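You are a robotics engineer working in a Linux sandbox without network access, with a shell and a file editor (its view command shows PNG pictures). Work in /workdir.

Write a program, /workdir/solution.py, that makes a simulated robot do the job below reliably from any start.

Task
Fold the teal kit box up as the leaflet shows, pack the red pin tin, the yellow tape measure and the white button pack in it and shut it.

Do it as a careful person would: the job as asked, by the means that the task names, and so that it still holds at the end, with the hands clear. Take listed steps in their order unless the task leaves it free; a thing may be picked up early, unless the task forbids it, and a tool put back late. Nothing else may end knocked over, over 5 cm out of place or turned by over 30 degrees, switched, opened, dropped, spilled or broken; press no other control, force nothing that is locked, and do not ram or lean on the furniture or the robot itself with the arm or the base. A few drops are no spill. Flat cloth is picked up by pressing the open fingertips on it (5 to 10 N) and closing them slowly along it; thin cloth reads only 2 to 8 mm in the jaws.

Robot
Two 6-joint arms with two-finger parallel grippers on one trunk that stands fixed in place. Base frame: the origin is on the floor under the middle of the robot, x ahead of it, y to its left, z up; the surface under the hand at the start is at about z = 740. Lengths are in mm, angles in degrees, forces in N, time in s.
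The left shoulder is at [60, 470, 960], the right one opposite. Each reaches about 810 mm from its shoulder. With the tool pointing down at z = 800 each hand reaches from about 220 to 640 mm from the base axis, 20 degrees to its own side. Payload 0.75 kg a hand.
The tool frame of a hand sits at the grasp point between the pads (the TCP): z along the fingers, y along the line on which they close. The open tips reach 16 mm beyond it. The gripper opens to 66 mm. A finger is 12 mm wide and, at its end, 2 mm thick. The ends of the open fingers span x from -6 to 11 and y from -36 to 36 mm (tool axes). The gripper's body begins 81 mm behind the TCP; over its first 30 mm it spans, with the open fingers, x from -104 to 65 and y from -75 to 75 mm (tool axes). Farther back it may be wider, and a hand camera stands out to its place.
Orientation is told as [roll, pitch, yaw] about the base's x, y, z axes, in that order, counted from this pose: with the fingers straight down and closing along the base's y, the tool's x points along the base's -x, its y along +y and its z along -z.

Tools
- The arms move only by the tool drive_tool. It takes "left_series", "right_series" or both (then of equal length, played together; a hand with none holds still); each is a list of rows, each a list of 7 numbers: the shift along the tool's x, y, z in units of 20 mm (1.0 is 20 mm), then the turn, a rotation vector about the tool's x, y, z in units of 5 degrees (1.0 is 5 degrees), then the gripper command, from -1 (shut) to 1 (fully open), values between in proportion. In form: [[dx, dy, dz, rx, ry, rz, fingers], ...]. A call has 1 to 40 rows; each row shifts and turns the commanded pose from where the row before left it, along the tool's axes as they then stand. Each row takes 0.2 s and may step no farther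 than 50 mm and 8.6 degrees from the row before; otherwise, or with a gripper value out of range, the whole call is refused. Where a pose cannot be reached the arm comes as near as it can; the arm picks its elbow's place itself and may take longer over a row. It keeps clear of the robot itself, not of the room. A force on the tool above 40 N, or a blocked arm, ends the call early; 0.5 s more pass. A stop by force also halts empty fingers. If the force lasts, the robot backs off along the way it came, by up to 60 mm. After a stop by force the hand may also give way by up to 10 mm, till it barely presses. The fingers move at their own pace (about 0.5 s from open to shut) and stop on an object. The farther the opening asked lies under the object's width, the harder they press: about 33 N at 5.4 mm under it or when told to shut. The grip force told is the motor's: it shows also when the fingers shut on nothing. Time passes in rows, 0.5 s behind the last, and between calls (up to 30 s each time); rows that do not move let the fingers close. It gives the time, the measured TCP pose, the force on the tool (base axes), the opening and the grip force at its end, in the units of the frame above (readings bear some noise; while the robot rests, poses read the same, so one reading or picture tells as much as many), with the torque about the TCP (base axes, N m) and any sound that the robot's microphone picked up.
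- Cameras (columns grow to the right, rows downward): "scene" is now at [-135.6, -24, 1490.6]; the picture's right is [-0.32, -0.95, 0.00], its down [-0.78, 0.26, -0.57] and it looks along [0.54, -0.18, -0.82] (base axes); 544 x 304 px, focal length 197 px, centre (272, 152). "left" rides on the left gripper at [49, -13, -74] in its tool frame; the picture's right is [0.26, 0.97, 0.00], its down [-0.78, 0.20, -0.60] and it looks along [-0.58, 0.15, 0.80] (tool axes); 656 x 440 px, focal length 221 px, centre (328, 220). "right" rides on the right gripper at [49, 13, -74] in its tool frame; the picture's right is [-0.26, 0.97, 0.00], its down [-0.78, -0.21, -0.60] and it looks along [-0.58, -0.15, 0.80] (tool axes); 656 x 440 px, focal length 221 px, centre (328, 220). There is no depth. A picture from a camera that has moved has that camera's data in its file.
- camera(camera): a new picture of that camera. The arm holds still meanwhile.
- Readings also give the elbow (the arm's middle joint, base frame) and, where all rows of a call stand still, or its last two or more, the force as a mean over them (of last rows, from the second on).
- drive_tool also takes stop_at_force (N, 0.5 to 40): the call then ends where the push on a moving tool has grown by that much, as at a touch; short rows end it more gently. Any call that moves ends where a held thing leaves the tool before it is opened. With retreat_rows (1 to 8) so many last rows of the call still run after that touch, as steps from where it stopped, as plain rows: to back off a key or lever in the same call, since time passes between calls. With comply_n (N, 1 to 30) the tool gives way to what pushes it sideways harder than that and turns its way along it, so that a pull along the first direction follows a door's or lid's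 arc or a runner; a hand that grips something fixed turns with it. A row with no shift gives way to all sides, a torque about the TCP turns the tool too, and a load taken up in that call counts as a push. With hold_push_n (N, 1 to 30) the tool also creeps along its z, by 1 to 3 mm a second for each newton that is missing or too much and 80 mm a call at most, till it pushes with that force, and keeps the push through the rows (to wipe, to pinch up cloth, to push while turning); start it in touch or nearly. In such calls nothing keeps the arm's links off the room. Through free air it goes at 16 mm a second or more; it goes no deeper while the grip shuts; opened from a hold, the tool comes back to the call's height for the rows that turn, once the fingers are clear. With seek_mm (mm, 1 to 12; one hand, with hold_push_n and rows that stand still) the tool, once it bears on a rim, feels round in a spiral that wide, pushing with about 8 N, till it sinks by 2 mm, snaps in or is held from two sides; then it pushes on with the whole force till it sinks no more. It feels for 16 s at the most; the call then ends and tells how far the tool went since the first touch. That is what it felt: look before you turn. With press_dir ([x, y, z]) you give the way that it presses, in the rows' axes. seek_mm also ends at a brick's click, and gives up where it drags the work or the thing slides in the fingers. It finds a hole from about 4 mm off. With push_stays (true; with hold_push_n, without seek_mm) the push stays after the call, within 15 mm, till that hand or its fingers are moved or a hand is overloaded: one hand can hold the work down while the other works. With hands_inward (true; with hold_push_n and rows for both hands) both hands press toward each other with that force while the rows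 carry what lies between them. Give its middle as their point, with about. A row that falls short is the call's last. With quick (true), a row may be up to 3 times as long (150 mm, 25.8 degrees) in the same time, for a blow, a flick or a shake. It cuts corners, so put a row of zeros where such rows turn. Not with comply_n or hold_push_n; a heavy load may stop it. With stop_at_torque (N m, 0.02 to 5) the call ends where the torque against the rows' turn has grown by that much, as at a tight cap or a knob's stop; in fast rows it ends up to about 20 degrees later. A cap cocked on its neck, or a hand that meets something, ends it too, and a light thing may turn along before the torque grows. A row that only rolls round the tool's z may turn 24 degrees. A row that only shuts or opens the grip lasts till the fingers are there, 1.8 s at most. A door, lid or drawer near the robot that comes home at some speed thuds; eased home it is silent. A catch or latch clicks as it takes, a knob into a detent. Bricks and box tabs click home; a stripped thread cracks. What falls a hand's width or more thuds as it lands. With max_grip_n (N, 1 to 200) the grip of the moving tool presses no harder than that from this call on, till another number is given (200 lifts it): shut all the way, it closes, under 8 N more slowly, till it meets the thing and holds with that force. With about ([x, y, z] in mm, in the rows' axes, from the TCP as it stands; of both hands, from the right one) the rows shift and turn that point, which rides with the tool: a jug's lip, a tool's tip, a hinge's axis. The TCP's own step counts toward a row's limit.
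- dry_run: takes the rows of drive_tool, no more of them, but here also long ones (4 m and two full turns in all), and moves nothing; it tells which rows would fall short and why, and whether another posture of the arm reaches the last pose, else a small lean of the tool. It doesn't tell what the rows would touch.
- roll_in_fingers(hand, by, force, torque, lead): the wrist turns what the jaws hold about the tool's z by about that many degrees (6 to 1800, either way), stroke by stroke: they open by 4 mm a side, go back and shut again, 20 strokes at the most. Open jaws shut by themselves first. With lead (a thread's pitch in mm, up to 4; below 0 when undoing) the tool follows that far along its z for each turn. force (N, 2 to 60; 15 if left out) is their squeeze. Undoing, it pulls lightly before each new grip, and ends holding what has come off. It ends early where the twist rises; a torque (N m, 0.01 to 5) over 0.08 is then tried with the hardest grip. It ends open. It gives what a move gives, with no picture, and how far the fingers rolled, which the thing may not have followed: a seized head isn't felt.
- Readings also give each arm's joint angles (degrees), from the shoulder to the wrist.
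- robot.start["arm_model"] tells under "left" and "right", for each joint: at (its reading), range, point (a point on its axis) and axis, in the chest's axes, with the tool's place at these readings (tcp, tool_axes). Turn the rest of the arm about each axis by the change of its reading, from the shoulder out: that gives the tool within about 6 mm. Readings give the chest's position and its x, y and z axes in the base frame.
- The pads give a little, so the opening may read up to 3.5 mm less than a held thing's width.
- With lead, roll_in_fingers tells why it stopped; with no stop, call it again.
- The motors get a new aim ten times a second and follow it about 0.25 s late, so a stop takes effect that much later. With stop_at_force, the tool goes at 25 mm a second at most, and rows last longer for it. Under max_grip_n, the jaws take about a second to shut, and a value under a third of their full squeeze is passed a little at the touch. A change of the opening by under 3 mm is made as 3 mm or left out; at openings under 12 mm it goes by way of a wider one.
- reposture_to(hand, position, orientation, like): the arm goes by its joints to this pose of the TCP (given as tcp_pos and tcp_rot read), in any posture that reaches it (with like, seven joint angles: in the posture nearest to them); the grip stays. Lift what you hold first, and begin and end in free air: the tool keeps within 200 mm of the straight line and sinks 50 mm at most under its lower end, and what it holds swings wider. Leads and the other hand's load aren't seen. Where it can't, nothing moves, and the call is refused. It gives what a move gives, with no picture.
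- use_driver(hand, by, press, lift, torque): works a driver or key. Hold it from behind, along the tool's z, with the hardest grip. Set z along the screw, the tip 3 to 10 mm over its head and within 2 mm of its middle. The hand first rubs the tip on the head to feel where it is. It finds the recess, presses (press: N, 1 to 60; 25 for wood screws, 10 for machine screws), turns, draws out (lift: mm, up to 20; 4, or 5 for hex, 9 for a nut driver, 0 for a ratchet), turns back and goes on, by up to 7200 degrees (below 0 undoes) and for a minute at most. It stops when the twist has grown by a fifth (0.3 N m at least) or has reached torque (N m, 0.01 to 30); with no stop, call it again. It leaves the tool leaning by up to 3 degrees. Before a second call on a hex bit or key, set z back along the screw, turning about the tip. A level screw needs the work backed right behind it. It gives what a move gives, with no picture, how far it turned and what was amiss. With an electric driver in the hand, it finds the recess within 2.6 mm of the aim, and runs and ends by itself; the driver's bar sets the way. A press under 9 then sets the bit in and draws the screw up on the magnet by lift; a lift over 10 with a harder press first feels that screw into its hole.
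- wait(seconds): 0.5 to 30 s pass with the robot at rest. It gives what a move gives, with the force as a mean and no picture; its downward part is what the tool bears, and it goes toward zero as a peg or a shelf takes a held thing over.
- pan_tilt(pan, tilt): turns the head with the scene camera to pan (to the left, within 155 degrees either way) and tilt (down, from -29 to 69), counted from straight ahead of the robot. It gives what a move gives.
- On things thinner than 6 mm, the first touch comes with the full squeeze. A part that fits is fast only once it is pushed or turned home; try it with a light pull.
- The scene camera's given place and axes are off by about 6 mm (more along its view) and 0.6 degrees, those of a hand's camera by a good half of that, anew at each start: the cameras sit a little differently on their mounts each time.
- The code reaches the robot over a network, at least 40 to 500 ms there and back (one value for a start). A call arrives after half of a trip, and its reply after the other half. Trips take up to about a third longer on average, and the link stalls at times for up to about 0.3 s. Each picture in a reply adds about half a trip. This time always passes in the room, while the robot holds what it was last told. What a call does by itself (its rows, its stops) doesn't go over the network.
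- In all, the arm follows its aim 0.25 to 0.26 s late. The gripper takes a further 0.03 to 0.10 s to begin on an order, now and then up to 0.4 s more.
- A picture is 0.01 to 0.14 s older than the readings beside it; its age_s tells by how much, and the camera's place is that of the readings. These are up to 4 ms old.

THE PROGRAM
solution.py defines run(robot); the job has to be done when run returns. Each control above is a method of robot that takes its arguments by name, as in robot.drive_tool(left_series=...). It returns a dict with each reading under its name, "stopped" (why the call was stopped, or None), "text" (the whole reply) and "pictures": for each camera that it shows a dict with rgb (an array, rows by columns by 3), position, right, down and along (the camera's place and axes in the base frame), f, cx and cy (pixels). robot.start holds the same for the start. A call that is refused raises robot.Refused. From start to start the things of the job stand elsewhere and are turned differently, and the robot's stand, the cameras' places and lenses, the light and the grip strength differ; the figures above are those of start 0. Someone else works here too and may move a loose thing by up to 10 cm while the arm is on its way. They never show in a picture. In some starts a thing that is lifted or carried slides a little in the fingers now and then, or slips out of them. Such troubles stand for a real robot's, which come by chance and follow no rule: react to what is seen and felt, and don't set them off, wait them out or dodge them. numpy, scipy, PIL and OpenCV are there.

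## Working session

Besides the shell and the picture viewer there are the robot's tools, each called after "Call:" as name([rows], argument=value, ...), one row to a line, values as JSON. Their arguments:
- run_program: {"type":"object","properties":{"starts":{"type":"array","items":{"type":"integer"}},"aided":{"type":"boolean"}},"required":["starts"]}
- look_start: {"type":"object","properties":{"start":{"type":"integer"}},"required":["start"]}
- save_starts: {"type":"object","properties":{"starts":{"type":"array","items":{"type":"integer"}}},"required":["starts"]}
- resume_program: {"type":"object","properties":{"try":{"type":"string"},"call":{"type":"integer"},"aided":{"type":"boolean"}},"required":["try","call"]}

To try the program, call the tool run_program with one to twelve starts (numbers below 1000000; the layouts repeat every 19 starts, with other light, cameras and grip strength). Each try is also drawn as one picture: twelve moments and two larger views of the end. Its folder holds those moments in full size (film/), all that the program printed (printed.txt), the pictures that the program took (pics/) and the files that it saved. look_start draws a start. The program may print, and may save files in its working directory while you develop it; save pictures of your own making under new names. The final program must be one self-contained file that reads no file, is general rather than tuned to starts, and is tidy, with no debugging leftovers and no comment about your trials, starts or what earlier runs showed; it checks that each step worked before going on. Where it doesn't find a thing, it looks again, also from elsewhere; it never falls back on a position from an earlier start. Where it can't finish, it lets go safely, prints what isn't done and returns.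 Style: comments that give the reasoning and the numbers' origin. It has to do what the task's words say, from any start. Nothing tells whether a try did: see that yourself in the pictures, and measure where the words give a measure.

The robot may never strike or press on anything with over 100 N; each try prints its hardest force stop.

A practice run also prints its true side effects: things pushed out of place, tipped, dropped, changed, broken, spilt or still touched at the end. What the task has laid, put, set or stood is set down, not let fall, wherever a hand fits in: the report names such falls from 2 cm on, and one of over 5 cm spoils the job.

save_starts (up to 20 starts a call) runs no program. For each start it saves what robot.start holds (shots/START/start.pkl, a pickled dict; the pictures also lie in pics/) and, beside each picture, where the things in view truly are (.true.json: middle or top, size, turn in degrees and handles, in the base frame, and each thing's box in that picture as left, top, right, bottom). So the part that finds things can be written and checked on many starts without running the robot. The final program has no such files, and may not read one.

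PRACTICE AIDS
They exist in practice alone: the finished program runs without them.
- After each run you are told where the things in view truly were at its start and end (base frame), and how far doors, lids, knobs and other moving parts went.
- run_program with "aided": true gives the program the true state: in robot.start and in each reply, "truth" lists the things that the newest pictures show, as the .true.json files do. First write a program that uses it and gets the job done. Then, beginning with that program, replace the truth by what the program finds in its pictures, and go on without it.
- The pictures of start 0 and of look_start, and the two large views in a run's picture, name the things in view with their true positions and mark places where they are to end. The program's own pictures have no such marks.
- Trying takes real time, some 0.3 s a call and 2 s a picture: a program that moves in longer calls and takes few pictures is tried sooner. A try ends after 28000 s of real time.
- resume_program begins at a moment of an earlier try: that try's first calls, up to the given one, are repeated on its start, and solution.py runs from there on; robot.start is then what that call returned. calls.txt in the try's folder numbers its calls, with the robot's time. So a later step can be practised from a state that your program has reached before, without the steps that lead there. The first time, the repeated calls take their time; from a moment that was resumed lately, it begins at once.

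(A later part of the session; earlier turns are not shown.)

```bash
cd /workdir/dev; cat src/d_room.py src/c_motion.py
```

```text
# ---------------------------------------------------------------------------------------------
# Keeping clear. The hand is a few blocks in the tool frame, as (x, |y|, distance behind the tips).
# ---------------------------------------------------------------------------------------------
HAND_BLOCKS = np.array([[[-30, -1, 97], [31, 75, 141]],      # the rail of the fingers
                        [[28, -1, 81], [61, 34, 108]],       # the hand camera
                        [[-108, -1, 111], [-28, 23, 158]],   # the housing opposite to it
                        [[-36, -1, 141], [32, 34, 240]]],    # the wrist
                       float)
BLOCK_POINTS = np.array([(x, y, -back) for low, high in HAND_BLOCKS for x in (low[0], high[0])
                         for y in (-high[1], high[1]) for back in (low[2], high[2])])
# The robot keeps its arms off its own deck, which lies short of this x and under this z. In that it takes a hand
# as about these balls (middle and radius), and a forearm as 130 mm thick; dry runs bear this out to 4 mm.
DECK = vec(178, 833)
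HAND_BALLS = np.array([(-4, 32, -10, 7), (-4, -32, -10, 7), (7.5, 46.5, -65, 12), (7.5, -46.5, -65, 12), (-6, 52, -104, 23),
                       (-6, -52, -104, 23), (-68, 0, -103, 42), (49, 9, -103, 7), (49, -9, -103, 7), (3.5, 0, -170, 40)])
# A margin (mm) that is good enough; more counts for nothing.
AMPLE = 12.0


def block_gap(points, low, high):
    """The least distance of some points from a block; below 0 if one is inside."""
    beyond = np.maximum(low - points, points - high)
    return (length(np.maximum(beyond, 0)) + np.minimum(beyond.max(-1), 0)).min(-1, initial=np.inf)


def deck_gap(points, radius):
    beyond = points[..., ::2] - DECK
    return (length(np.maximum(beyond, 0)) + np.minimum(beyond.max(-1), 0) - radius).min(-1)


def hand_gap(pose, points):
    """How far the nearest of some points is from a hand. A finger is a wedge 51 mm long."""
    local = (points - pose.p) @ pose.R * [1, 1, -1]
    local[:, 1] = np.abs(local[:, 1])
    k = np.clip(local[:, 2:], 0, 51)
    finger = (vec(-4.7, pose.opening / 2, 0) + k * [-0.37, 0.1, 0],
              vec(4.7, pose.opening / 2 + 2.3, 97) + k * [0.41, 0.42, 0])
    return min(block_gap(local, low, high) for low, high in (finger, *HAND_BLOCKS))


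def hand_points(pose):
    """The corners of a hand's blocks, and then points on the backs of its fingers."""
    fingers = [(x, s * (pose.opening / 2 + 2.3 + 0.42 * k), -k) for s in (1, -1)
               for x, k in ((-24, 51), (26, 51), (0, 24), (0, 0))]
    return pose.p[..., None, :] + np.vstack([BLOCK_POINTS, fingers]) @ np.swapaxes(pose.R, -1, -2)


def hands_gap(a, b):
    """The margin between two hands; the robot itself keeps them some 15 mm apart."""
    def outline(pose):
        corners = hand_points(pose)
        blocks = corners[:len(BLOCK_POINTS)].reshape(-1, 8, 1, 3)
        return np.vstack([corners, ((blocks + blocks.transpose(0, 2, 1, 3)) / 2).reshape(-1, 3)])
    return min(hand_gap(a, outline(b)), hand_gap(b, outline(a))) - 18


def box_points(box, without=()):
    """Points along the edges of the box's panels."""
    frames = [(box.frame(name), EDGES[name][0]) for name in PANELS if name not in without]
    return np.vstack([p + points @ R.T for (p, R), points in frames])


def raised(box, without=()):
    points = box_points(box, without)
    return points[points[:, 2] > TABLE + 8]


def clearance(poses, points):
    """The least gap that some poses of a hand leave to some points and, but for the fingers, to the table."""
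    return min(min(hand_gap(pose, points), hand_points(pose)[:len(BLOCK_POINTS), 2].min() - TABLE + 5) for pose in poses)


def touching(point, R, push, toward=-Z):
    """The pose in which the shut fingertips bear on a point, with the corner that lies toward a direction."""
    return Pose(point - R[:, 0] * np.clip(8 * toward @ R[:, 0], -1, 1) * 4.7, R, 0, push)


def facing(hand, point):
    """The heading from a hand's shoulder to a point."""
    return angle_of(*(point - shoulder(hand))[1::-1])


def other(hand):
    return HANDS[hand == 'left']


def guarded(step):
    """A step that is stopped is broken off. Its caller sees from the box how far it got."""
    def run(self, *settings):
        try:
            step(self, *settings)
        except Stopped:
            self.back_off()
    return run


class Room:
    """The robot among the things on the table: what it knows of them, what leaves room, and how a hand gets somewhere."""
    PARK = {'left': Pose((330, 520, 1000), aim(-30, 80), FULL_OPENING),
            'right': Pose((330, -330, 980), aim(50, 75), FULL_OPENING)}
    # How far the box's values may stray between two looks, if nothing is done to them (mm, degrees).
    DRIFT = {**dict.fromkeys(CREASES, 3.5), 'x': 6.0, 'y': 6.0, 'yaw': 2.5}

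    def __init__(self, body):
        self.body, self.arms = body, body.arms
        self.box = self.leaflet = self.board = None
        self.doubt, self.locked, self.sure = dict(self.DRIFT), (), True

    def sight(self, name):
        view = self.body.look(name)
        camera = self.body.camera(view)
        self.leaflet.blank_out(view, camera)
        return view, camera

    def expect(self, creases=(), doubt=25.0, moved=0.0):
        """Notes how a step should have left some creases, and how far it may have moved the box."""
        self.box = self.box.but(creases)
        for key, more in {**dict.fromkeys(creases, doubt), 'x': moved, 'y': moved, 'yaw': moved / 3}.items():
            self.doubt[key] = max(self.doubt[key], more)

    def observe(self, *hands):
        """Looks at the box with some hands and with the scene camera."""
        for hand in hands:
            self.arms[hand].correct(0 * Z)
        sights = [self.sight(name) for name in (*hands, 'scene')]
        doubt = {**self.doubt, **dict.fromkeys(self.locked, 1.0)}
        fit = follow_box(sights, self.box, doubt)
        if fit.share < 0.55:
            # Someone may have moved the box by 10 cm, or a step has not gone as it should.
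            loose = {key: max(value, 9) if key not in self.locked else value for key, value in doubt.items()}
            wide = follow_box(sights, self.box, loose, 115)
            fit = wide if wide.count > 1.25 * fit.count else fit
        self.sure, self.body.looked = fit.share > 0.3 and fit.count > 25, True
        if self.sure:
            self.box, self.doubt = fit.box, {key: np.hypot(fit.errors[key], self.DRIFT[key]) for key in doubt}
            for hand, error in zip(hands, fit.cameras):
                self.arms[hand].correct(np.clip(error[:3] + np.cross(np.radians(error[3:]), 150 * self.arms[hand].goal.R[:, 2]), -6, 6))

    def look_around(self):
        """Looks at the box from further off, from one place after another, till it is made out."""
        for beside, z in ((150, 910), (230, 960), (110, 980)):
            self.expect({name: self.box[name] for name in CREASES}, 12, 15)
            for hand, s in SIDE.items():
                self.go(hand, Pose((np.clip(self.box['x'] - 20, 310, 380), self.box['y'] + 40 + (beside + 30) * s, z), aim(-90 * s, 90, 15 * s), FULL_OPENING))
            self.observe(*HANDS)
            if self.sure:
                return
        raise Failed('the box cannot be made out')

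    def own_margin(self, hand, pose):
        """The margin (mm) that a pose, or each of a stack, leaves to the joints' limits and the deck; and points of the forearm."""
        arm = self.arms[hand]
        q = arm.joints(pose)
        p, R, joints = chain(hand, q + arm.lag[:, 0] + arm.give(q, pose))
        elbow, wrist = joints[2][0][..., None, :], joints[3][0][..., None, :]
        forearm = wrist + (elbow - wrist) * np.linspace(0, 0.8, 6)[:, None]
        told, true = (deck_gap(tip[..., None, :] + HAND_BALLS[:, :3] @ np.swapaxes(axes, -1, -2), HAND_BALLS[:, 3])
                      for tip, axes in ((p + R @ TIP, R), (pose.p, pose.R)))
        # With its elbow folded, an arm is near its own pedestal as well.
        deck = np.min([told, true + 4, deck_gap(forearm, 65)], axis=0) - 5 - np.clip(0.7 * (q[..., 2] - 135), 0, 20)
        # A joint's degree counts as 3 mm; 4 degrees stay in hand for sag and pressing.
        return np.minimum(3 * (inside_range(q) - 4), deck), forearm

    def margin(self, hand, pose, fingers_clear=True):
        """The least margin that a pose, or each of a stack, leaves to the robot itself and to the furnishings."""
        (own, forearm), corners = self.own_margin(hand, pose), hand_points(pose)
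        # Only the hand's corners are tested, so the leaflet is taken a little wider and higher than it is.
        return np.min([own, self.leaflet.gap(corners, 20), self.leaflet.gap(forearm) - 45,
                       self.board.gap(corners[..., :None if fingers_clear else len(BLOCK_POINTS), :])], axis=0)

    def lying_margin(self, box, placings):
        """The margin that the box itself leaves to the leaflet and the board, at each of some placings."""
        flat = box.placed(0 * Z)
        points = np.vstack([flat.at(*corner, 0, name) for name, panel in PANELS.items()
                            for corner in np.vstack([panel.outline, (panel.outline + np.roll(panel.outline, 1, 0)) / 2])])
        points = points[length(points[:, :2] / [88, 120]) > 1]
        points = points @ np.swapaxes(rot(Z, placings[..., 2]), -1, -2) + (placings * [1, 1, 0])[..., None, :]
        return np.minimum(self.leaflet.gap(points, 5), self.board.gap(points) - 4)

    def route(self, hand, pose):
        """Poses that lead up, over and down to a pose, by the lowest way that is clear."""
        arm, points, neighbour = self.arms[hand], raised(self.box), self.arms[other(hand)].goal
        start, best = arm.goal.free(), None

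        def margin(at):
            gap = hands_gap(at, neighbour) if length(at.p - neighbour.p) < 520 else np.inf
            return min(self.margin(hand, at), hand_gap(at, points), gap, hand_points(at)[:, 2].min() - TABLE)

        enough = min(15, margin(start), margin(pose)) - 2
        for height in (0, 820, 870, 930, 1010, 1080):
            ends = [end.shifted(max(height - end.p[2], 0) * Z) for end in (start, pose)]
            if height and not all(map(arm.reaches, ends)):
                continue
            over = arm.swing(*ends)
            worst = min(map(margin, over + [start.toward(ends[0], 0.5), pose.toward(ends[1], 0.5)]))
            if best is None or worst > best[0]:
                best = (worst, over + [pose])
            if worst >= enough:
                break
        return best[1] if best[0] > min(enough, 0) - 6 else None

    def go(self, hand, pose, within=None):
        """Takes a hand to a pose through free air; the other hand is parked if it bars the way."""
        for way_out in (25 * Z, vec(30, 0, 20), vec(20, 40 * SIDE[hand], 30)):
            route = self.route(hand, pose)
            if route is None and pose is not self.PARK[hand]:
                self.park(other(hand))
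                route = self.route(hand, pose)
            if route is None:
                raise Stopped(f'there is no clear way for the {hand} hand')
            try:
                return self.body.fly(hand, *route, step=32, within=within)
            except Stopped:
                self.body.move(hand, self.arms[hand].pose.but(opening=self.arms[hand].goal.opening).shifted(way_out), step=8)
        raise Stopped(f'the {hand} hand was stopped on its way')

    def park(self, hand):
        if length(self.arms[hand].goal.p - self.PARK[hand].p) > 5:
            self.go(hand, self.PARK[hand])

    def press(self, hand, pose):
        """Comes down on a pose from above and takes up its push."""
        self.go(hand, pose.free(10), within=2)
        self.body.move(hand, pose.free(), pose, step=4)

    def let_go(self, hand, rise=25.0):
        """Takes the push off where the hand stands, so that the springy arm does not drag the box."""
        arm = self.arms[hand]
        here = arm.pose.but(opening=arm.goal.opening)
        arm.ahead, lifted = np.zeros(3), here.free(min(rise, 12))
        path = self.body.path(hand, [here.but(push=arm.goal.push / 2), here, lifted], 6)
        self.body.play({hand: path + [here.free(z) for z in np.arange(rise, 12, -15)[::-1]]})

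    def withdraw(self):
        """Lets go with both hands, and draws them back along their fingers and up."""
        for hand, arm in self.arms.items():
            if arm.pose.p[2] < TABLE + 200:
                arm.ahead, here = np.zeros(3), arm.pose.but(opening=arm.goal.opening)
                loose = here.but(opening=min(arm.opening + 10, FULL_OPENING))
                drawn = loose.shifted(-15 * loose.R[:, 2])
                for poses, step in (([here, loose, drawn], 5), ([drawn.free(max(TABLE + 95 - drawn.p[2], 20))], 12)):
                    if all(map(arm.reaches, poses)):
                        self.body.release(hand, *poses, step=step)

    def back_off(self):
        self.withdraw()
        self.expect({name: self.box[name] for name in CREASES if self.doubt[name] > 10}, 30, 15)
        self.observe(*HANDS)


# ---------------------------------------------------------------------------------------------
# Moving. Plans are made for the true fingertips; the calibration turns them into joint angles,
# and the command leads those by each joint's sag and friction.
# ---------------------------------------------------------------------------------------------
FULL_OPENING = 66.0
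# Motor torque for each degree that a joint is held off its command (N m).
JOINT_STIFFNESS = vec(1.2, 3.9, 3.3, 0.3, 1.8, 0.3)


class Pose:
    """Where the fingertips are to be: their middle, the tool's axes, their opening (mm), and the
    force (N) and moment (N mm) with which they are to bear on what they touch there."""

    def __init__(self, p, R, opening, push=(0, 0, 0), twist=(0, 0, 0)):
        self.p, self.R, self.opening = np.array(p, float), R, opening
        self.push, self.twist = np.array(push, float), np.array(twist, float)

    def but(self, **changes):
        return Pose(**{**vars(self), **changes})

    def shifted(self, by):
        return self.but(p=self.p + by)

    def free(self, above=0.0):
        return self.but(p=self.p + above * Z, push=0 * Z, twist=0 * Z)

    def placed(self, placing):
        """From the frame of a box to that of the room; for an array of placings, a stack of poses."""
        R = rot(Z, placing[..., 2])
        return Pose(R @ self.p + placing * [1, 1, 0], R @ self.R, self.opening, R @ self.push, R @ self.twist)

    def finger(self, direction):
        """The tip of the finger that lies toward a direction."""
        return self.p + self.R[:, 1] * np.sign(self.R[:, 1] @ direction) * self.opening / 2

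    def steps_to(self, other, step):
        """How many rows lead to another pose, at step mm a row (a degree counts as 4 mm)."""
        turn = length(turn_of(other.R @ self.R.T))
        return int(np.ceil(max(length(other.p - self.p), 4 * turn, abs(other.opening - self.opening) / 2,
                               length(other.push - self.push), 1e-6) / step))

    def toward(self, other, share):
        between = {key: value + (vars(other)[key] - value) * share for key, value in vars(self).items()}
        return Pose(**{**between, 'R': turn_by(turn_of(other.R @ self.R.T) * share) @ self.R})


def aim(heading, elevation, spin=0.0):
    """Tool axes for fingers that point toward a heading and so many degrees below the level. With no
    spin they close level and the hand camera is underneath; with 90 they close in an upright plane."""
    return rot(Z, heading) @ rot(Y, elevation - 90) @ rot(Z, spin) @ FINGERS_DOWN


def inside_range(q):
    """By how many degrees the joint that is nearest to an end of its range stays short of it."""
    return np.minimum(q - JOINT_RANGE[:, 0], JOINT_RANGE[:, 1] - q).min(-1)


class Arm:
    def __init__(self, hand, reply):
        self.hand, self.cal, self.offset = hand, Calibration(hand), np.zeros(3)
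        # For each joint: its steady lag and its lag by friction (degrees), and how sure these are.
        self.lag = np.column_stack([np.zeros(6), [0.3, 0.65, 0.55, 0.1, 0.15, 0.4]])
        self.doubt = np.tile(np.diag([0.5, 0.2]) ** 2, (6, 1, 1))
        self.read(reply)
        self.restart(reply)

    def read(self, reply):
        self.q = joint_angles(self.hand, *read_pose(reply, self.hand))
        self.opening = reply[self.hand + '_opening']
        self.force = np.array(reply[self.hand + '_contact_force'])

    def restart(self, reply):
        """At the start and after a stop, the robot takes the measured pose as its command."""
        self.command = read_pose(reply, self.hand)
        self.goal, self.sense, self.ahead = self.pose, np.zeros(6), np.zeros(3)
        self.doubt[:, 0, 0] += 0.3 ** 2

    def correct(self, offset):
        """Takes the hand to lie so far from where its calibration has it, as its camera shows hereabouts."""
        self.cal.values[6:9] += offset - self.offset
        self.goal, self.offset = self.goal.shifted(offset - self.offset), offset

    @property
    def pose(self):
        return Pose(*self.cal.tip(self.q), self.opening)

    def joints(self, pose):
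        return self.cal.joints(pose.p, pose.R)

    def reaches(self, pose):
        return inside_range(self.joints(pose)) > 1

    def swing(self, start, end):
        """Poses from one to another, on the way that turns each joint evenly."""
        first, last = self.joints(start), self.joints(end)
        count = max(start.steps_to(end, 30), int(np.abs(last - first).max() / 7) + 1)
        return [Pose(*self.cal.tip(first + (last - first) * t), start.opening + (end.opening - start.opening) * t)
                for t in np.linspace(0, 1, count + 1)]

    def give(self, q, pose):
        """How far the joints yield to the load on the fingertips."""
        p, R, joints = chain(self.hand, q)
        moments = [np.sum(axis * (np.cross(p + R @ TIP - point, pose.push) + pose.twist), -1) for point, axis in joints]
        return np.stack(moments, -1) / 1000 / JOINT_STIFFNESS

    def rows(self, path, quick=False):
        """The rows of drive_tool for a list of poses. Keeps track of the command that they leave."""
        rows, last = [], self.q
        for pose in path:
            q = self.joints(pose)
            self.sense = np.clip(self.sense + (q - last) / 0.08, -1, 1)
            p, R, _ = chain(self.hand, q + self.lag[:, 0] + self.lag[:, 1] * self.sense + self.give(q, pose))
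            shift, turn = (p - self.command[0]) @ self.command[1], turn_of(self.command[1].T @ R)
            # A row may be 50 mm and 8.6 degrees long, a quick one thrice that; the next row makes up for the rest.
            share = min(1, (3 if quick else 1) / max(length(shift) / 49, length(turn) / 8.4, 0.1))
            self.command = (self.command[0] + self.command[1] @ shift * share, self.command[1] @ turn_by(turn * share))
            grip = np.clip(2 * pose.opening / FULL_OPENING - 1, -1, 1)
            rows.append([float(v) for v in (*(shift * share / 20), *(turn * share / 5), grip)])
            self.doubt[:, 0, 0] += 0.04 ** 2 * length(shift) / 10
            self.goal, last = pose, q
        return rows

    def learn(self, before):
        """After a move through free air, a Kalman filter takes the miss of each joint into its lags."""
        behind = joint_angles(self.hand, *self.command) - self.q
        # More force than the joints' friction can account for means that the air was not free.
        if length(self.force) > 19:
            return
        # With the wrist nearly straight, its two rolls cannot be told apart.
        for j in range(6) if self.q[4] > 20 else (0, 1, 2):
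            seen = vec(1, self.sense[j])
            surprise = behind[j] - seen @ self.lag[j]
            slid = (self.q[j] - before[j]) * self.sense[j] > 0.05
            if abs(self.sense[j]) == 1 and (slid or surprise * self.sense[j] > 0):
                gain = self.doubt[j] @ seen / (seen @ self.doubt[j] @ seen + 0.1 ** 2)
                self.lag[j] += gain * np.clip(surprise, -1.5, 1.5)
                self.lag[j, 1] = np.clip(self.lag[j, 1], 0, 1.3)
                self.doubt[j] += np.diag([0.04, 0.015]) ** 2 - np.outer(gain, seen @ self.doubt[j])


class Body:
    """The robot: both arms and the cameras."""

    def __init__(self, robot):
        self.robot, self.reply = robot, robot.start
        self.arms = {hand: Arm(hand, robot.start) for hand in HANDS}
        self.scene_error = np.zeros(6)
        self.heard, self.looked = '', False

    def play(self, paths, free=False, **options):
        """Runs a list of poses, one for each row, on one or both hands. Tells whether it ran to its end."""
        count, first = max(map(len, paths.values())), 0
        paths = {hand: path + path[-1:] * (count - len(path)) for hand, path in paths.items()}
        for hand, path in paths.items():
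            if min(inside_range(self.arms[hand].joints(pose)) for pose in path) < -8.5:
                raise Stopped(f'the {hand} arm does not reach far enough')
        while first < count:
            before = {hand: self.arms[hand].q for hand in paths}
            series = {hand + '_series': self.arms[hand].rows(path[first:first + 40], 'quick' in options)
                      for hand, path in paths.items()}
            self.reply = self.robot.drive_tool(**series, **options)
            text = self.reply['text']
            self.heard, self.looked = self.heard + text, False
            for arm in self.arms.values():
                arm.read(self.reply)
            if self.reply['stopped'] or 'approached as far as' in text:
                for hand in paths:
                    self.arms[hand].restart(self.reply)
                # A flap that slides off a finger counts as a lost load; that is no reason to stop.
                lost = re.search(r'stopped in row (\d+).*left the tool', text)
                if not lost or free:
                    return False
                first += max(int(lost.group(1)) - 2, 1)
                continue
            for hand in paths if free else ():
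                self.arms[hand].learn(before[hand])
            first += 40
        return True

    def path(self, hand, poses, step):
        path, last = [], self.arms[hand].goal
        for pose in poses:
            count = last.steps_to(pose, step)
            path += [last.toward(pose, (i + 1) / count) for i in range(count)]
            last = pose
        return path

    def move(self, hand, *poses, step=4.0, **options):
        """Takes a hand through poses at step mm a row, where it may touch things."""
        return self.play({hand: self.path(hand, poses, step)}, **options)

    def release(self, hand, *poses, step=4.0, **options):
        """Like move, for jaws that open while a finger bears on something. They answer a row sooner than the arm, so they are told a row later."""
        path = self.path(hand, poses, step)
        return self.play({hand: [pose.but(opening=before.opening) for pose, before in zip(path + path[-1:], [self.arms[hand].goal] + path)]}, **options)

    def follow(self, hand, poses, every=1, limit=(14, 10), step=6.0, **options):
        """Takes a hand through poses under load. The arm is soft, so after every few poses its command is
        set further ahead by a share of what it lacks, up to a limit (mm; sideways, and up or down)."""
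        arm = self.arms[hand]
        for first in range(0, len(poses), every):
            some = poses[first:first + every]
            if not self.move(hand, *[pose.shifted(arm.ahead) for pose in some], step=step, **options):
                raise Stopped(f'the {hand} hand was stopped')
            ahead = arm.ahead + 0.65 * (some[-1].p - arm.pose.p)
            arm.ahead = vec(*ahead[:2] * min(1, limit[0] / max(length(ahead[:2]), 1e-6)), np.clip(ahead[2], -limit[1], limit[1]))

    def fly(self, hand, *poses, step=20.0, within=None):
        """Takes a hand through poses in free air, and then closes in on the last to within so many mm."""
        arm, path = self.arms[hand], self.path(hand, poses, step)
        arm.ahead = np.zeros(3)
        done = self.play({hand: path + path[-1:]}, free=True)
        for _ in range(4):
            if not done or within is None or length(arm.pose.p - poses[-1].p) < within:
                break
            done = self.play({hand: [poses[-1]] * 2}, free=True)
        if not done:
            raise Stopped(f'the {hand} hand was stopped on its way')

    def look(self, name):
        reply = self.robot.camera(camera=name)
        picture, self.heard = reply['pictures'][name], self.heard + reply['text']
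        if name not in HANDS:
            return View(name, picture)
        return View(name, picture, self.arms[name].q, self.arms[name].opening, self.arms[name].cal.mount())

    def camera(self, view):
        return self.arms[view.name].cal.camera(view.q) if view.name in HANDS else moved(view.given, self.scene_error)
```

```bash
cd /workdir/dev; cat src/g_tray.py; tail -30 /tmp/off/log10.txt; tail -30 /tmp/off/log13.txt; tail -30 /tmp/off/log18.txt
```

```text
# ---------------------------------------------------------------------------------------------
# The ears and the front wall: one hand holds the floor down while the other folds.
# ---------------------------------------------------------------------------------------------
# How far an ear is bent, and the angle at which it then has to rest. The front wall pushes its ears the rest of the way.
# The back wall cannot: by then the sides are locked upright, and it would jam under an ear that stuck out.
EAR_BEND, EAR_REST = {'front': 155.0, 'back': 168.0}, {'front': 62.0, 'back': 83.0}
# The slope of the hand that goes under the front flap; at a lesser one its rail would meet the things on the board.
WEDGE, FLATTEST = 48.0, 33.0
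# The top of the front wall is bent so far beforehand; a little further, the flap would meet the hand that holds the wall.
TOP_BEND = 118.0
# From this sum of its three creases on, the front wall is rolled over and its tabs are on the floor; home, it is 270.
FRONT, ROLLED = ('front', 'top', 'inner'), 255.0


def holding(box, hand, v, elevation, push, spin=0):
    """A hand that comes along the blank from its own side and presses on the middle line of the floor."""
    return touching(box.at(0, v, CARD), aim(box['yaw'] - 90 * SIDE[hand], elevation, spin), box.R @ push)


def ear_bend(name):
    return EAR_BEND[name.split()[1]]


def ear_start(box, name):
    """An angle that lies well behind an ear. One that is still unfolded may have been bent back, which is hard to see."""
    return min(box[name], 75) - 15 if box[name] > 30 else min(box[name], -10) - 17


def ear_hands(name):
    """The hand that pushes an ear, and the one that holds the floor."""
    return HANDS if 'back' in name else HANDS[::-1]


def ear_poses(box, name, angles, elevation):
    """The open hand straddles an ear's end, and the tip of its outer finger takes the ear round. It pushes
    low down and far out: a push at the rim would fold the side, on which the ear hangs, instead."""
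    panel, lever, poses = PANELS[name], 47.0, []
    s, t = np.sign(panel.outline[0])
    for angle in angles:
        bent = box.but({name: angle, panel.parent: np.interp(angle, [30, 90], [box[panel.parent], 87])})
        R = aim(box['yaw'] - 90 * t + s * t * np.interp(angle, [60, 135, 168], [0, 35, 44]), elevation)
        finger, upper = R[:, 1] * np.sign(R[:, 1] @ box.R[:, 0] * s), R[:, 0] * np.sign(R[2, 0])
        tip = bent.at(s * np.interp(angle, [0, 60, 140], [107, 113, 102]), t * (EAR_CREASE + lever), 0, name) - 4.7 * upper
        opening = np.interp(angle, [15, 90], [40, 16])
        push = bent.inward(name) * crease_moment(name, box[name], angle) / lever - Z * np.interp(angle, [60, 100], [0, 2])
        poses.append(Pose(tip - finger * opening / 2, R, opening, push))
    return poses


def ear_step(name):
    def step(box):
        pusher, holder = ear_hands(name)
        # Planned for upright sides, also while they still lie flat.
        box = box.but({side: max(box[side], 80) for side in ('far', 'near')})
        points = raised(box, [name, PANELS[name].parent])
        for elevation in (55, 63):
            poses = ear_poses(box, name, (ear_start(box, name), 60, 100, ear_bend(name)), elevation)
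            holds = [holding(box, holder, 45 * SIDE[holder], steep, -17 * Z) for steep in (50, 62)]
            # Once the front wall stands, the right hand holds the box down by that.
            for hold in holds if box['front'] < 60 else [on_ridge(box, (0, -21))]:
                yield Way((elevation, hold), {pusher: [poses[0].free(65), *poses], holder: [hold.free(70), hold]},
                          min(clearance(poses, points), clearance([hold], raised(box))) + 6)
    return step


def front_angle(box):
    return sum(box[name] for name in FRONT)


def on_flap(box, elevation, finger, tip, opening, push):
    """The right hand comes along the blank and closes in its direction. The tip of its upper finger (1) or
    of its lower one (-1) is at a point."""
    R = aim(box['yaw'] + 90, elevation, -90)
    half = R[:, 1] * np.sign(R[:, 1] @ box.R[:, 1]) * finger * opening / 2
    return Pose(tip - half, R, opening, push, np.cross(half, push))


def bent_front(box, front, top, inner):
    return box.but(front=front, top=top, inner=inner)


def front_view(box):
    """Where the right hand waits and looks while it works on the front."""
    return Pose(box.at(0, -175, 125), aim(box['yaw'] + 90, 58, -90), FULL_OPENING)


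def floor_hold(box):
    """The left hand holding the floor down. It leans toward the front, against the push that the other hand gives."""
    return holding(box, 'left', 60, 44, vec(0, -1.5, -18))


def with_ears(box):
    """The box as it will be once its sides and ears are folded."""
    return box.but({side: max(box[side], 80) for side in ('far', 'near')}).but({ear: max(box[ear], 70) for ear in EARS})


def wall_hold(box):
    """The left hand reaching through between the ears, and holding the front wall flat on the table."""
    return holding(box, 'left', -102, 46, vec(0, -1.5, -20))


def wedge_pose(box):
    """The lower fingertip of the right hand under the rim of the front flap, as that lies while the front wall is flat."""
    rim = box.but(front=0).at(0, INNER_END, 0, 'inner')
    tip = rim + 12 * box.R[:, 1] + Z * (max(rim[2] - 16, TABLE + 2.5) - rim[2])
    return on_flap(box, WEDGE, -1, tip, 36, 0 * Z)


def raising_pose(box, front, top, force):
    """The lower fingertip pushing on the inner wall. Of the creases that are free, the one farthest away gives."""
    bent = bent_front(box, front, top, box['inner'] + 2 * force)
    return on_flap(box, WEDGE, -1, bent.at(0, INNER_END + 13, 0, 'inner'), 36, force * bent.inward('inner'))


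def creasing_pose(box, top, force):
    """The shut right hand pushing the flap over, beside the left hand's fingers."""
    bent = bent_front(box, 0, top, box['inner'] + 2 * force)
    return touching(bent.at(-36, INNER_CREASE - 27, 0, 'inner'), aim(box['yaw'] + 90, 42, -90), force * bent.inward('inner'), Z)


def crease_step(box):
    box = with_ears(box)
    floor, wall, wedge = floor_hold(box), wall_hold(box), wedge_pose(box)
    right = [front_view(box), wedge.shifted(-26 * Y), raising_pose(box, 0, 66, 3), creasing_pose(box, TOP_BEND, 4)]
    for elevation in (80, 65):
        for side, s in (('far', 1), ('near', -1)):
            pinch = Pose(box.at(s * (HALF_WIDTH + 28), 0, CARD / 2, side), aim(box['yaw'] - 90, elevation), 28)
            way = Way(pinch, {'left': [pinch.free(70), floor, wall], 'right': right},
                      min(clearance([pinch], raised(box, [side])), clearance([floor], raised(box))) + 6)
            way.poses['left'].append(pinch)
            yield way


def rolling_pose(box, front, top, inner, radius, push, lean):
    """The upper fingertip on the inner wall, so many mm from its crease, and the lower one on the front wall. The fingers'
    faces part by 6 degrees each, so the hand goes beyond the upright to lay the lower one flat on the wall."""
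    bent, V = bent_front(box, front, top, inner), box.R[:, 1]
    tip, wall = bent.at(0, INNER_CREASE - radius, 0, 'inner'), bent.inward('front')
    across = tip - bent.at(0, -HALF_DEPTH - 36, 0, 'front')
    elevation = np.clip(angle_of(across @ V, across[2]), FLATTEST, 95)
    opening = across @ wall / ((sin(elevation) * V + cos(elevation) * Z) @ wall)
    pose = on_flap(box, elevation, 1, tip, np.clip(opening, 9, FULL_OPENING), box.R @ vec(0, *push))
    return pose.but(R=pose.R @ rot(Y, -lean))


def standing_pose(box, front, force):
    """The lower finger under the top of the front wall; the flap passes between the open jaws."""
    bent, elevation = box.but(front=front), np.interp(front, [25, 85], [46, FLATTEST])
    corner, slope = bent.at(0, TOP_CREASE, 0, 'front'), max(front, elevation)
    tip = corner + box.R @ vec(0, cos(slope), -sin(slope)) * min(12, (corner[2] - TABLE - 2) / sin(slope))
    return on_flap(box, elevation, -1, tip, FULL_OPENING, force * bent.inward('front'))


def rolling_poses(box, lean):
    """The jaws roll the top and the inner wall over the ears. The front wall has to stand first: an inner wall that
    came down on the ears before would drag them inward and then jam on them. For the same reason the flap is let up
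    once, after it has pushed the ears level. In the end the upper tip is at the wall's very rim, since the tabs rub
    hard on the floor before they reach their slots."""
    bend = box['top'] + box['inner']
    rolling = [rolling_pose(box, front, top, inner, radius, (2, -down), lean) for front, top, inner, radius, down in (
        (86, 58, 2, 27, 0.3), (88, 70, 3, 31, 1), (89, 82, 4, 34, 2), (90, 90, 7, 36, 4), (88, 68, 3, 35, 0), (89, 84, 5, 37, 2),
        (90, 90, 16, 38, 6), (90, 86, 36, 39, 6), (90, 86, 52, 40, 5), (90, 88, 62, 43, 6), (90, 90, 65, 46, 7))
        if top + inner > bend + 3 or inner > 50]
    standing = [standing_pose(box, front, 2.6) for front in np.linspace(box['front'], 88, 5)]
    return [standing[0].free().shifted(-75 * standing[0].R[:, 2]), standing[0].free(), *standing[1:], *rolling]


def roll_step(box):
    box = with_ears(box)
    if box['top'] + box['inner'] < 45:
        box = bent_front(box, 10, 55, 0)
    hold, points = floor_hold(box), raised(bent_front(box, 90, 90, 90), [*FRONT, *EARS])
    for lean in (0, 8, 16, 22):
        poses = rolling_poses(box, lean)
        yield Way(lean, {'left': [hold.free(70), hold], 'right': [front_view(box), poses[1], poses[5], poses[-4], poses[-1]]},
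                  min(clearance([hold], raised(box)), clearance(poses[-1:], points)) + 6)


def on_ridge(box, push):
    """The right hand lying on the top of the front wall, which a fingertip would slip off."""
    R = aim(box['yaw'] + 90, FLATTEST)
    return Pose(box.at(0, -72, WALL + CARD + 0.5) + 14 * R[:, 2] + 10.4 * R[:, 0] * np.sign(R[2, 0]), R, 0, box.R @ vec(0, *push))


class Tray(Folder):
    @guarded
    def push_ear(self, name, elevation, hold):
        body, box, (pusher, holder) = self.body, self.box, ear_hands(name)
        poses = ear_poses(box, name, np.linspace(ear_start(box, name), ear_bend(name), 25), elevation)
        self.press(holder, hold.placed(box.placing))
        body.fly(pusher, poses[0].free(65), poses[0], step=12, within=2)
        self.expect({name: min(set_after(ear_bend(name)), 88)}, moved=10)
        body.follow(pusher, poses[1:] + poses[-1:] * 2, every=4, limit=(12, 10))
        # The way back stays low, so that the finger does not lift the ear and tip the side.
        low = self.arms[pusher].goal.p[2]
        back = [pose.free(low - pose.p[2]) for pose in ear_poses(box, name, np.linspace(ear_bend(name), 60, 6), elevation)]
        body.move(pusher, *back, back[-1].free(30), step=10)
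        body.fly(pusher, back[-1].free(85))
        self.let_go(holder)
        self.observe(pusher, holder)

    def fold_ear(self, name, later):
        for _ in range(4):
            self.push_ear(name, *self.get_ready(ear_step(name), later))
            if self.box[name] > EAR_REST[name.split()[1]]:
                return
        if self.box[name] < 55:
            raise Failed(f'the {name} does not stay folded')

    def get_under_front(self, pinch):
        """The flat flap offers no hold. So the left hand tips the blank up by a side, and the right puts a finger under it."""
        body, box, V = self.body, self.box, self.box.R[:, 1]
        wedge, pinch = wedge_pose(box), pinch.placed(box.placing)
        body.fly('right', wedge.shifted(-34 * V).free(30), wedge.shifted(-26 * V), within=2)
        if box.at(0, INNER_END, 0, 'inner')[2] > TABLE + 16:
            body.fly('right', wedge, step=8, within=2.5)
            return
        shut = pinch.but(opening=0)
        body.fly('left', pinch.free(32), pinch, step=12)
        body.play({'left': [shut] * 6}, max_grip_n=12)
        body.move('left', shut.free(42), step=10)
        body.fly('right', wedge, step=8, within=2.5)
        body.move('left', shut.free(3), pinch.free(3), pinch.free(4), pinch.free(50), step=8)

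    @guarded
    def crease_front(self, pinch):
        """Breaks the front wall's crease, and bends the first crease of its top far over. Of the top's two creases, the one
        that has been bent further stays the softer. It has to be the first: a top that lags leaves the tabs too high."""
        body, box, V = self.body, self.box, self.box.R[:, 1]
        self.expect({name: box[name] for name in FRONT}, moved=15)
        self.get_under_front(pinch)
        if box['front'] < 8:
            self.press('left', floor_hold(box))
            body.follow('right', [raising_pose(box, a, box['top'] + 4, 1.6) for a in np.linspace(8, 56, 6)], every=3, limit=(5, 6), step=8)
            body.move('right', raising_pose(box, 35, box['top'], 0), raising_pose(box, 15, box['top'], 0), wedge_pose(box), step=14)
            self.let_go('left', 45)
        wall = wall_hold(box)
        body.fly('left', wall.free(70), wall.free(22), within=2)
        body.move('left', wall.free(), wall, step=4)
        body.follow('right', [raising_pose(box, 0, a, 3) for a in np.linspace(box['top'] + 8, 66, 6)], every=3, limit=(5, 6), step=7)
        back = [raising_pose(box, 0, a, 0) for a in (50, 34)]
        clear = creasing_pose(box, 36, 0).shifted(-32 * V)
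        body.move('right', *back, back[-1].shifted(-30 * V), clear, clear, step=12)
        body.follow('right', [creasing_pose(box, a, 4) for a in np.linspace(50, TOP_BEND, 8)], every=2, limit=(10, 8), step=8)
        body.move('right', *[creasing_pose(box, a, 0) for a in (100, 75, 55)], creasing_pose(box, 55, 0).shifted(-25 * V), step=12)
        self.expect({'front': 10, 'top': 55})
        self.expect({'inner': box['inner']}, 8)
        self.leave_front()

    def leave_front(self):
        self.body.fly('right', front_view(self.box))
        self.let_go('left', 70)
        self.observe(*HANDS)

    def pinch_front(self, astride):
        """Shuts the jaws on the rolled wall, which brings the tabs over their slots. Tells whether they got so far."""
        body, arm, V = self.body, self.arms['right'], self.box.R[:, 1]
        # They shut about the outer finger, with hardly a push downward, which would only add to the tabs' friction.
        here = astride.but(p=arm.pose.p, push=2 * V - 3 * Z)
        shut = here.shifted((9 - arm.opening) / 2 * V).but(opening=0)
        body.play({'right': [here] * 3 + [here.toward(shut, share) for share in np.linspace(0.1, 1, 10)] + [shut] * 2}, max_grip_n=200)
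        # A hard pinch holds the inner wall up by friction; under a light one it is drawn down. The jaws then open about
        # the inner finger, or else the tabs would spring back short of their slots.
        shut, width, arm.ahead = shut.but(p=arm.pose.p, twist=0 * Z), arm.opening, np.zeros(3)
        body.play({'right': [shut.but(push=-down * Z) for down in (3, 5, 7, 9, 9, 9, 9)]}, max_grip_n=10)
        loose = [shut.shifted(-more / 2 * V).but(opening=width + more, push=-2.5 * V - 5 * Z) for more in (0, 4, 8, 12, 12, 12)]
        body.play({'right': [pose.but(opening=before.opening) for pose, before in zip(loose, [shut] + loose)]})
        here = arm.pose.but(opening=40)
        body.move('right', here, here.but(opening=50).free(65), step=8)
        return width < 12

    def press_ridge(self):
        """The tabs stand over their slots, and a push on the wall's top sends them home."""
        body, ridge = self.body, on_ridge(self.box, (0, 0))
        body.fly('right', ridge.free(30), ridge.free(10), within=2)
        for down in (8, 16, 23):
            body.move('right', on_ridge(self.box, (2, -down)), step=4)
        self.let_go('right')
        self.expect(dict.fromkeys(FRONT, 90), 12)

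    @guarded
    def roll_front(self, lean):
        body, arm, V, poses = self.body, self.arms['right'], self.box.R[:, 1], rolling_poses(self.box, lean)
        self.press('left', floor_hold(self.box))
        if front_angle(self.box) < ROLLED:
            body.heard = ''
            body.fly('right', poses[0], step=16, within=2.5)
            body.fly('right', poses[1].shifted(-14 * poses[1].R[:, 2]), step=10, within=2)
            self.expect({'front': 52, 'top': 55, 'inner': 40}, moved=12)
            body.follow('right', poses[1:], limit=(6, 9), step=6, max_grip_n=20)
            for _ in range(3):
                if arm.pose.p[2] > poses[-1].p[2] + 1.5:
                    body.follow('right', poses[-1:] * 2, limit=(6, 12))
        else:
            beside = poses[-1].free().shifted(-9 * V)
            self.go('right', beside.free(65), within=2)
            body.move('right', beside, poses[-1].free(), step=6)
        if self.pinch_front(poses[-1]):
            self.expect({'front': 90, 'top': 76, 'inner': 103, 'far': 88, 'near': 88, 'far front ear': 90, 'near front ear': 90}, 12)
        body.fly('right', front_view(self.box))
        self.observe('right')
        if front_angle(self.box) >= ROLLED:
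            self.press_ridge()
        self.leave_front()

    def lock_front(self):
        """The tabs click as they go home."""
        self.body.heard = ''
        for _ in range(8):
            if self.box['top'] + self.box['inner'] < 45:
                self.crease_front(self.get_ready(crease_step, [roll_step]))
            else:
                self.roll_front(self.get_ready(roll_step))
            if 'click' in self.body.heard and front_angle(self.box) >= ROLLED:
                self.locked = ('far', 'near', *FRONT, 'far front ear', 'near front ear')
                self.box = self.box.but(dict.fromkeys(self.locked, 89.5))
                return
        raise Failed('the front wall does not lock')
  45 stroke l [68  0 21] e[ 0. -0.  0.] F[0 0 0] o56 g5 | 
  46 stroke l [74  0 15] e[-0. -0.  0.] F[0 0 0] o55 g5 | 
  47 stroke l [75  0 81] e[-0. -0. -0.] F[0 0 0] o66 g5 | 
  margin strokes_on -25.0
>best_placing
<best_placing None cpu 1.9
  margin strokes_on -25.0
>best_placing
<best_placing None cpu 1.9
  margin strokes_on -25.0
>best_placing
<best_placing None cpu 1.9
  margin strokes_on -25.0
>best_placing
<best_placing None cpu 1.8
  margin strokes_on -25.0
>best_placing
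<best_placing None cpu 1.7
  margin strokes_on -25.0
  margin strokes_on -25.0
Traceback (most recent call last):
  File "<string>", line 2618, in stages
  File "<string>", line 2458, in fold_sides
  File "<string>", line 1721, in fold
  File "<string>", line 1714, in lift_flap
  File "<string>", line 1515, in get_ready
Failed: there is no room on the table for the next step

  48 withdraw l [75  0 96] e[ 0. -0. -0.] F[0 0 0] o66 g5 | 
  49 withdraw l [ 75   0 116] e[-0. -0. -0.] F[0 0 0] o66 g5 | 
  178 crease_front r [ -36 -173   28] e[ 0. -0. -0.] F[0 0 0] o0 g5 | 
  179 leave_front r [   0 -175  125] e[-0.  0. -0.] F[0 0 0] o66 g5 | 
  180 let_go l [   0 -105   76] e[0. 0. 0.] F[0 0 0] o0 g5 | 
  margin roll_step -25.0
>best_placing
<best_placing None cpu 3.7
  margin roll_step -25.0
>best_placing
<best_placing None cpu 3.8
  margin roll_step -25.0
>best_placing
<best_placing None cpu 4.1
  margin roll_step -25.0
>best_placing
<best_placing None cpu 3.8
  margin roll_step -25.0
>best_placing
<best_placing None cpu 3.8
  margin roll_step -25.0
  margin roll_step -25.0
Traceback (most recent call last):
  File "<string>", line 2618, in stages
  File "<string>", line 2042, in lock_front
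  File "<string>", line 1515, in get_ready
Failed: there is no room on the table for the next step

  181 withdraw l [  0 -95  87] e[ 0. -0.  0.] F[0 0 0] o10 g5 | 
  182 withdraw l [  0 -95 107] e[ 0. -0.  0.] F[0 0 0] o10 g5 | 
  183 withdraw r [   0 -183  138] e[ 0.  0. -0.] F[0 0 0] o66 g5 | 
  184 withdraw r [   0 -183  158] e[-0. -0.  0.] F[0 0 0] o66 g5 | 
  195 crease_front r [ -36 -173   28] e[0. 0. 0.] F[0 0 0] o0 g5 | 
  196 leave_front r [   0 -175  125] e[-0. -0.  0.] F[0 0 0] o66 g5 | 
  197 let_go l [   0 -105   76] e[ 0. -0.  0.] F[0 0 0] o0 g5 | 
  margin roll_step -25.0
>best_placing
<best_placing None cpu 3.2
  margin roll_step -25.0
>best_placing
<best_placing None cpu 3.3
  margin roll_step -25.0
>best_placing
<best_placing None cpu 3.5
  margin roll_step -25.0
>best_placing
<best_placing None cpu 3.5
  margin roll_step -25.0
>best_placing
<best_placing None cpu 3.3
  margin roll_step -25.0
  margin roll_step -25.0
Traceback (most recent call last):
  File "<string>", line 2618, in stages
  File "<string>", line 2042, in lock_front
  File "<string>", line 1515, in get_ready
Failed: there is no room on the table for the next step

  198 withdraw l [  0 -95  87] e[ 0. -0.  0.] F[0 0 0] o10 g5 | 
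  199 withdraw l [  0 -95 107] e[ 0. -0.  0.] F[0 0 0] o10 g5 | 
  200 withdraw r [   0 -183  138] e[-0. -0. -0.] F[0 0 0] o66 g5 | 
  201 withdraw r [   0 -183  158] e[ 0.  0. -0.] F[0 0 0] o66 g5 | 
```

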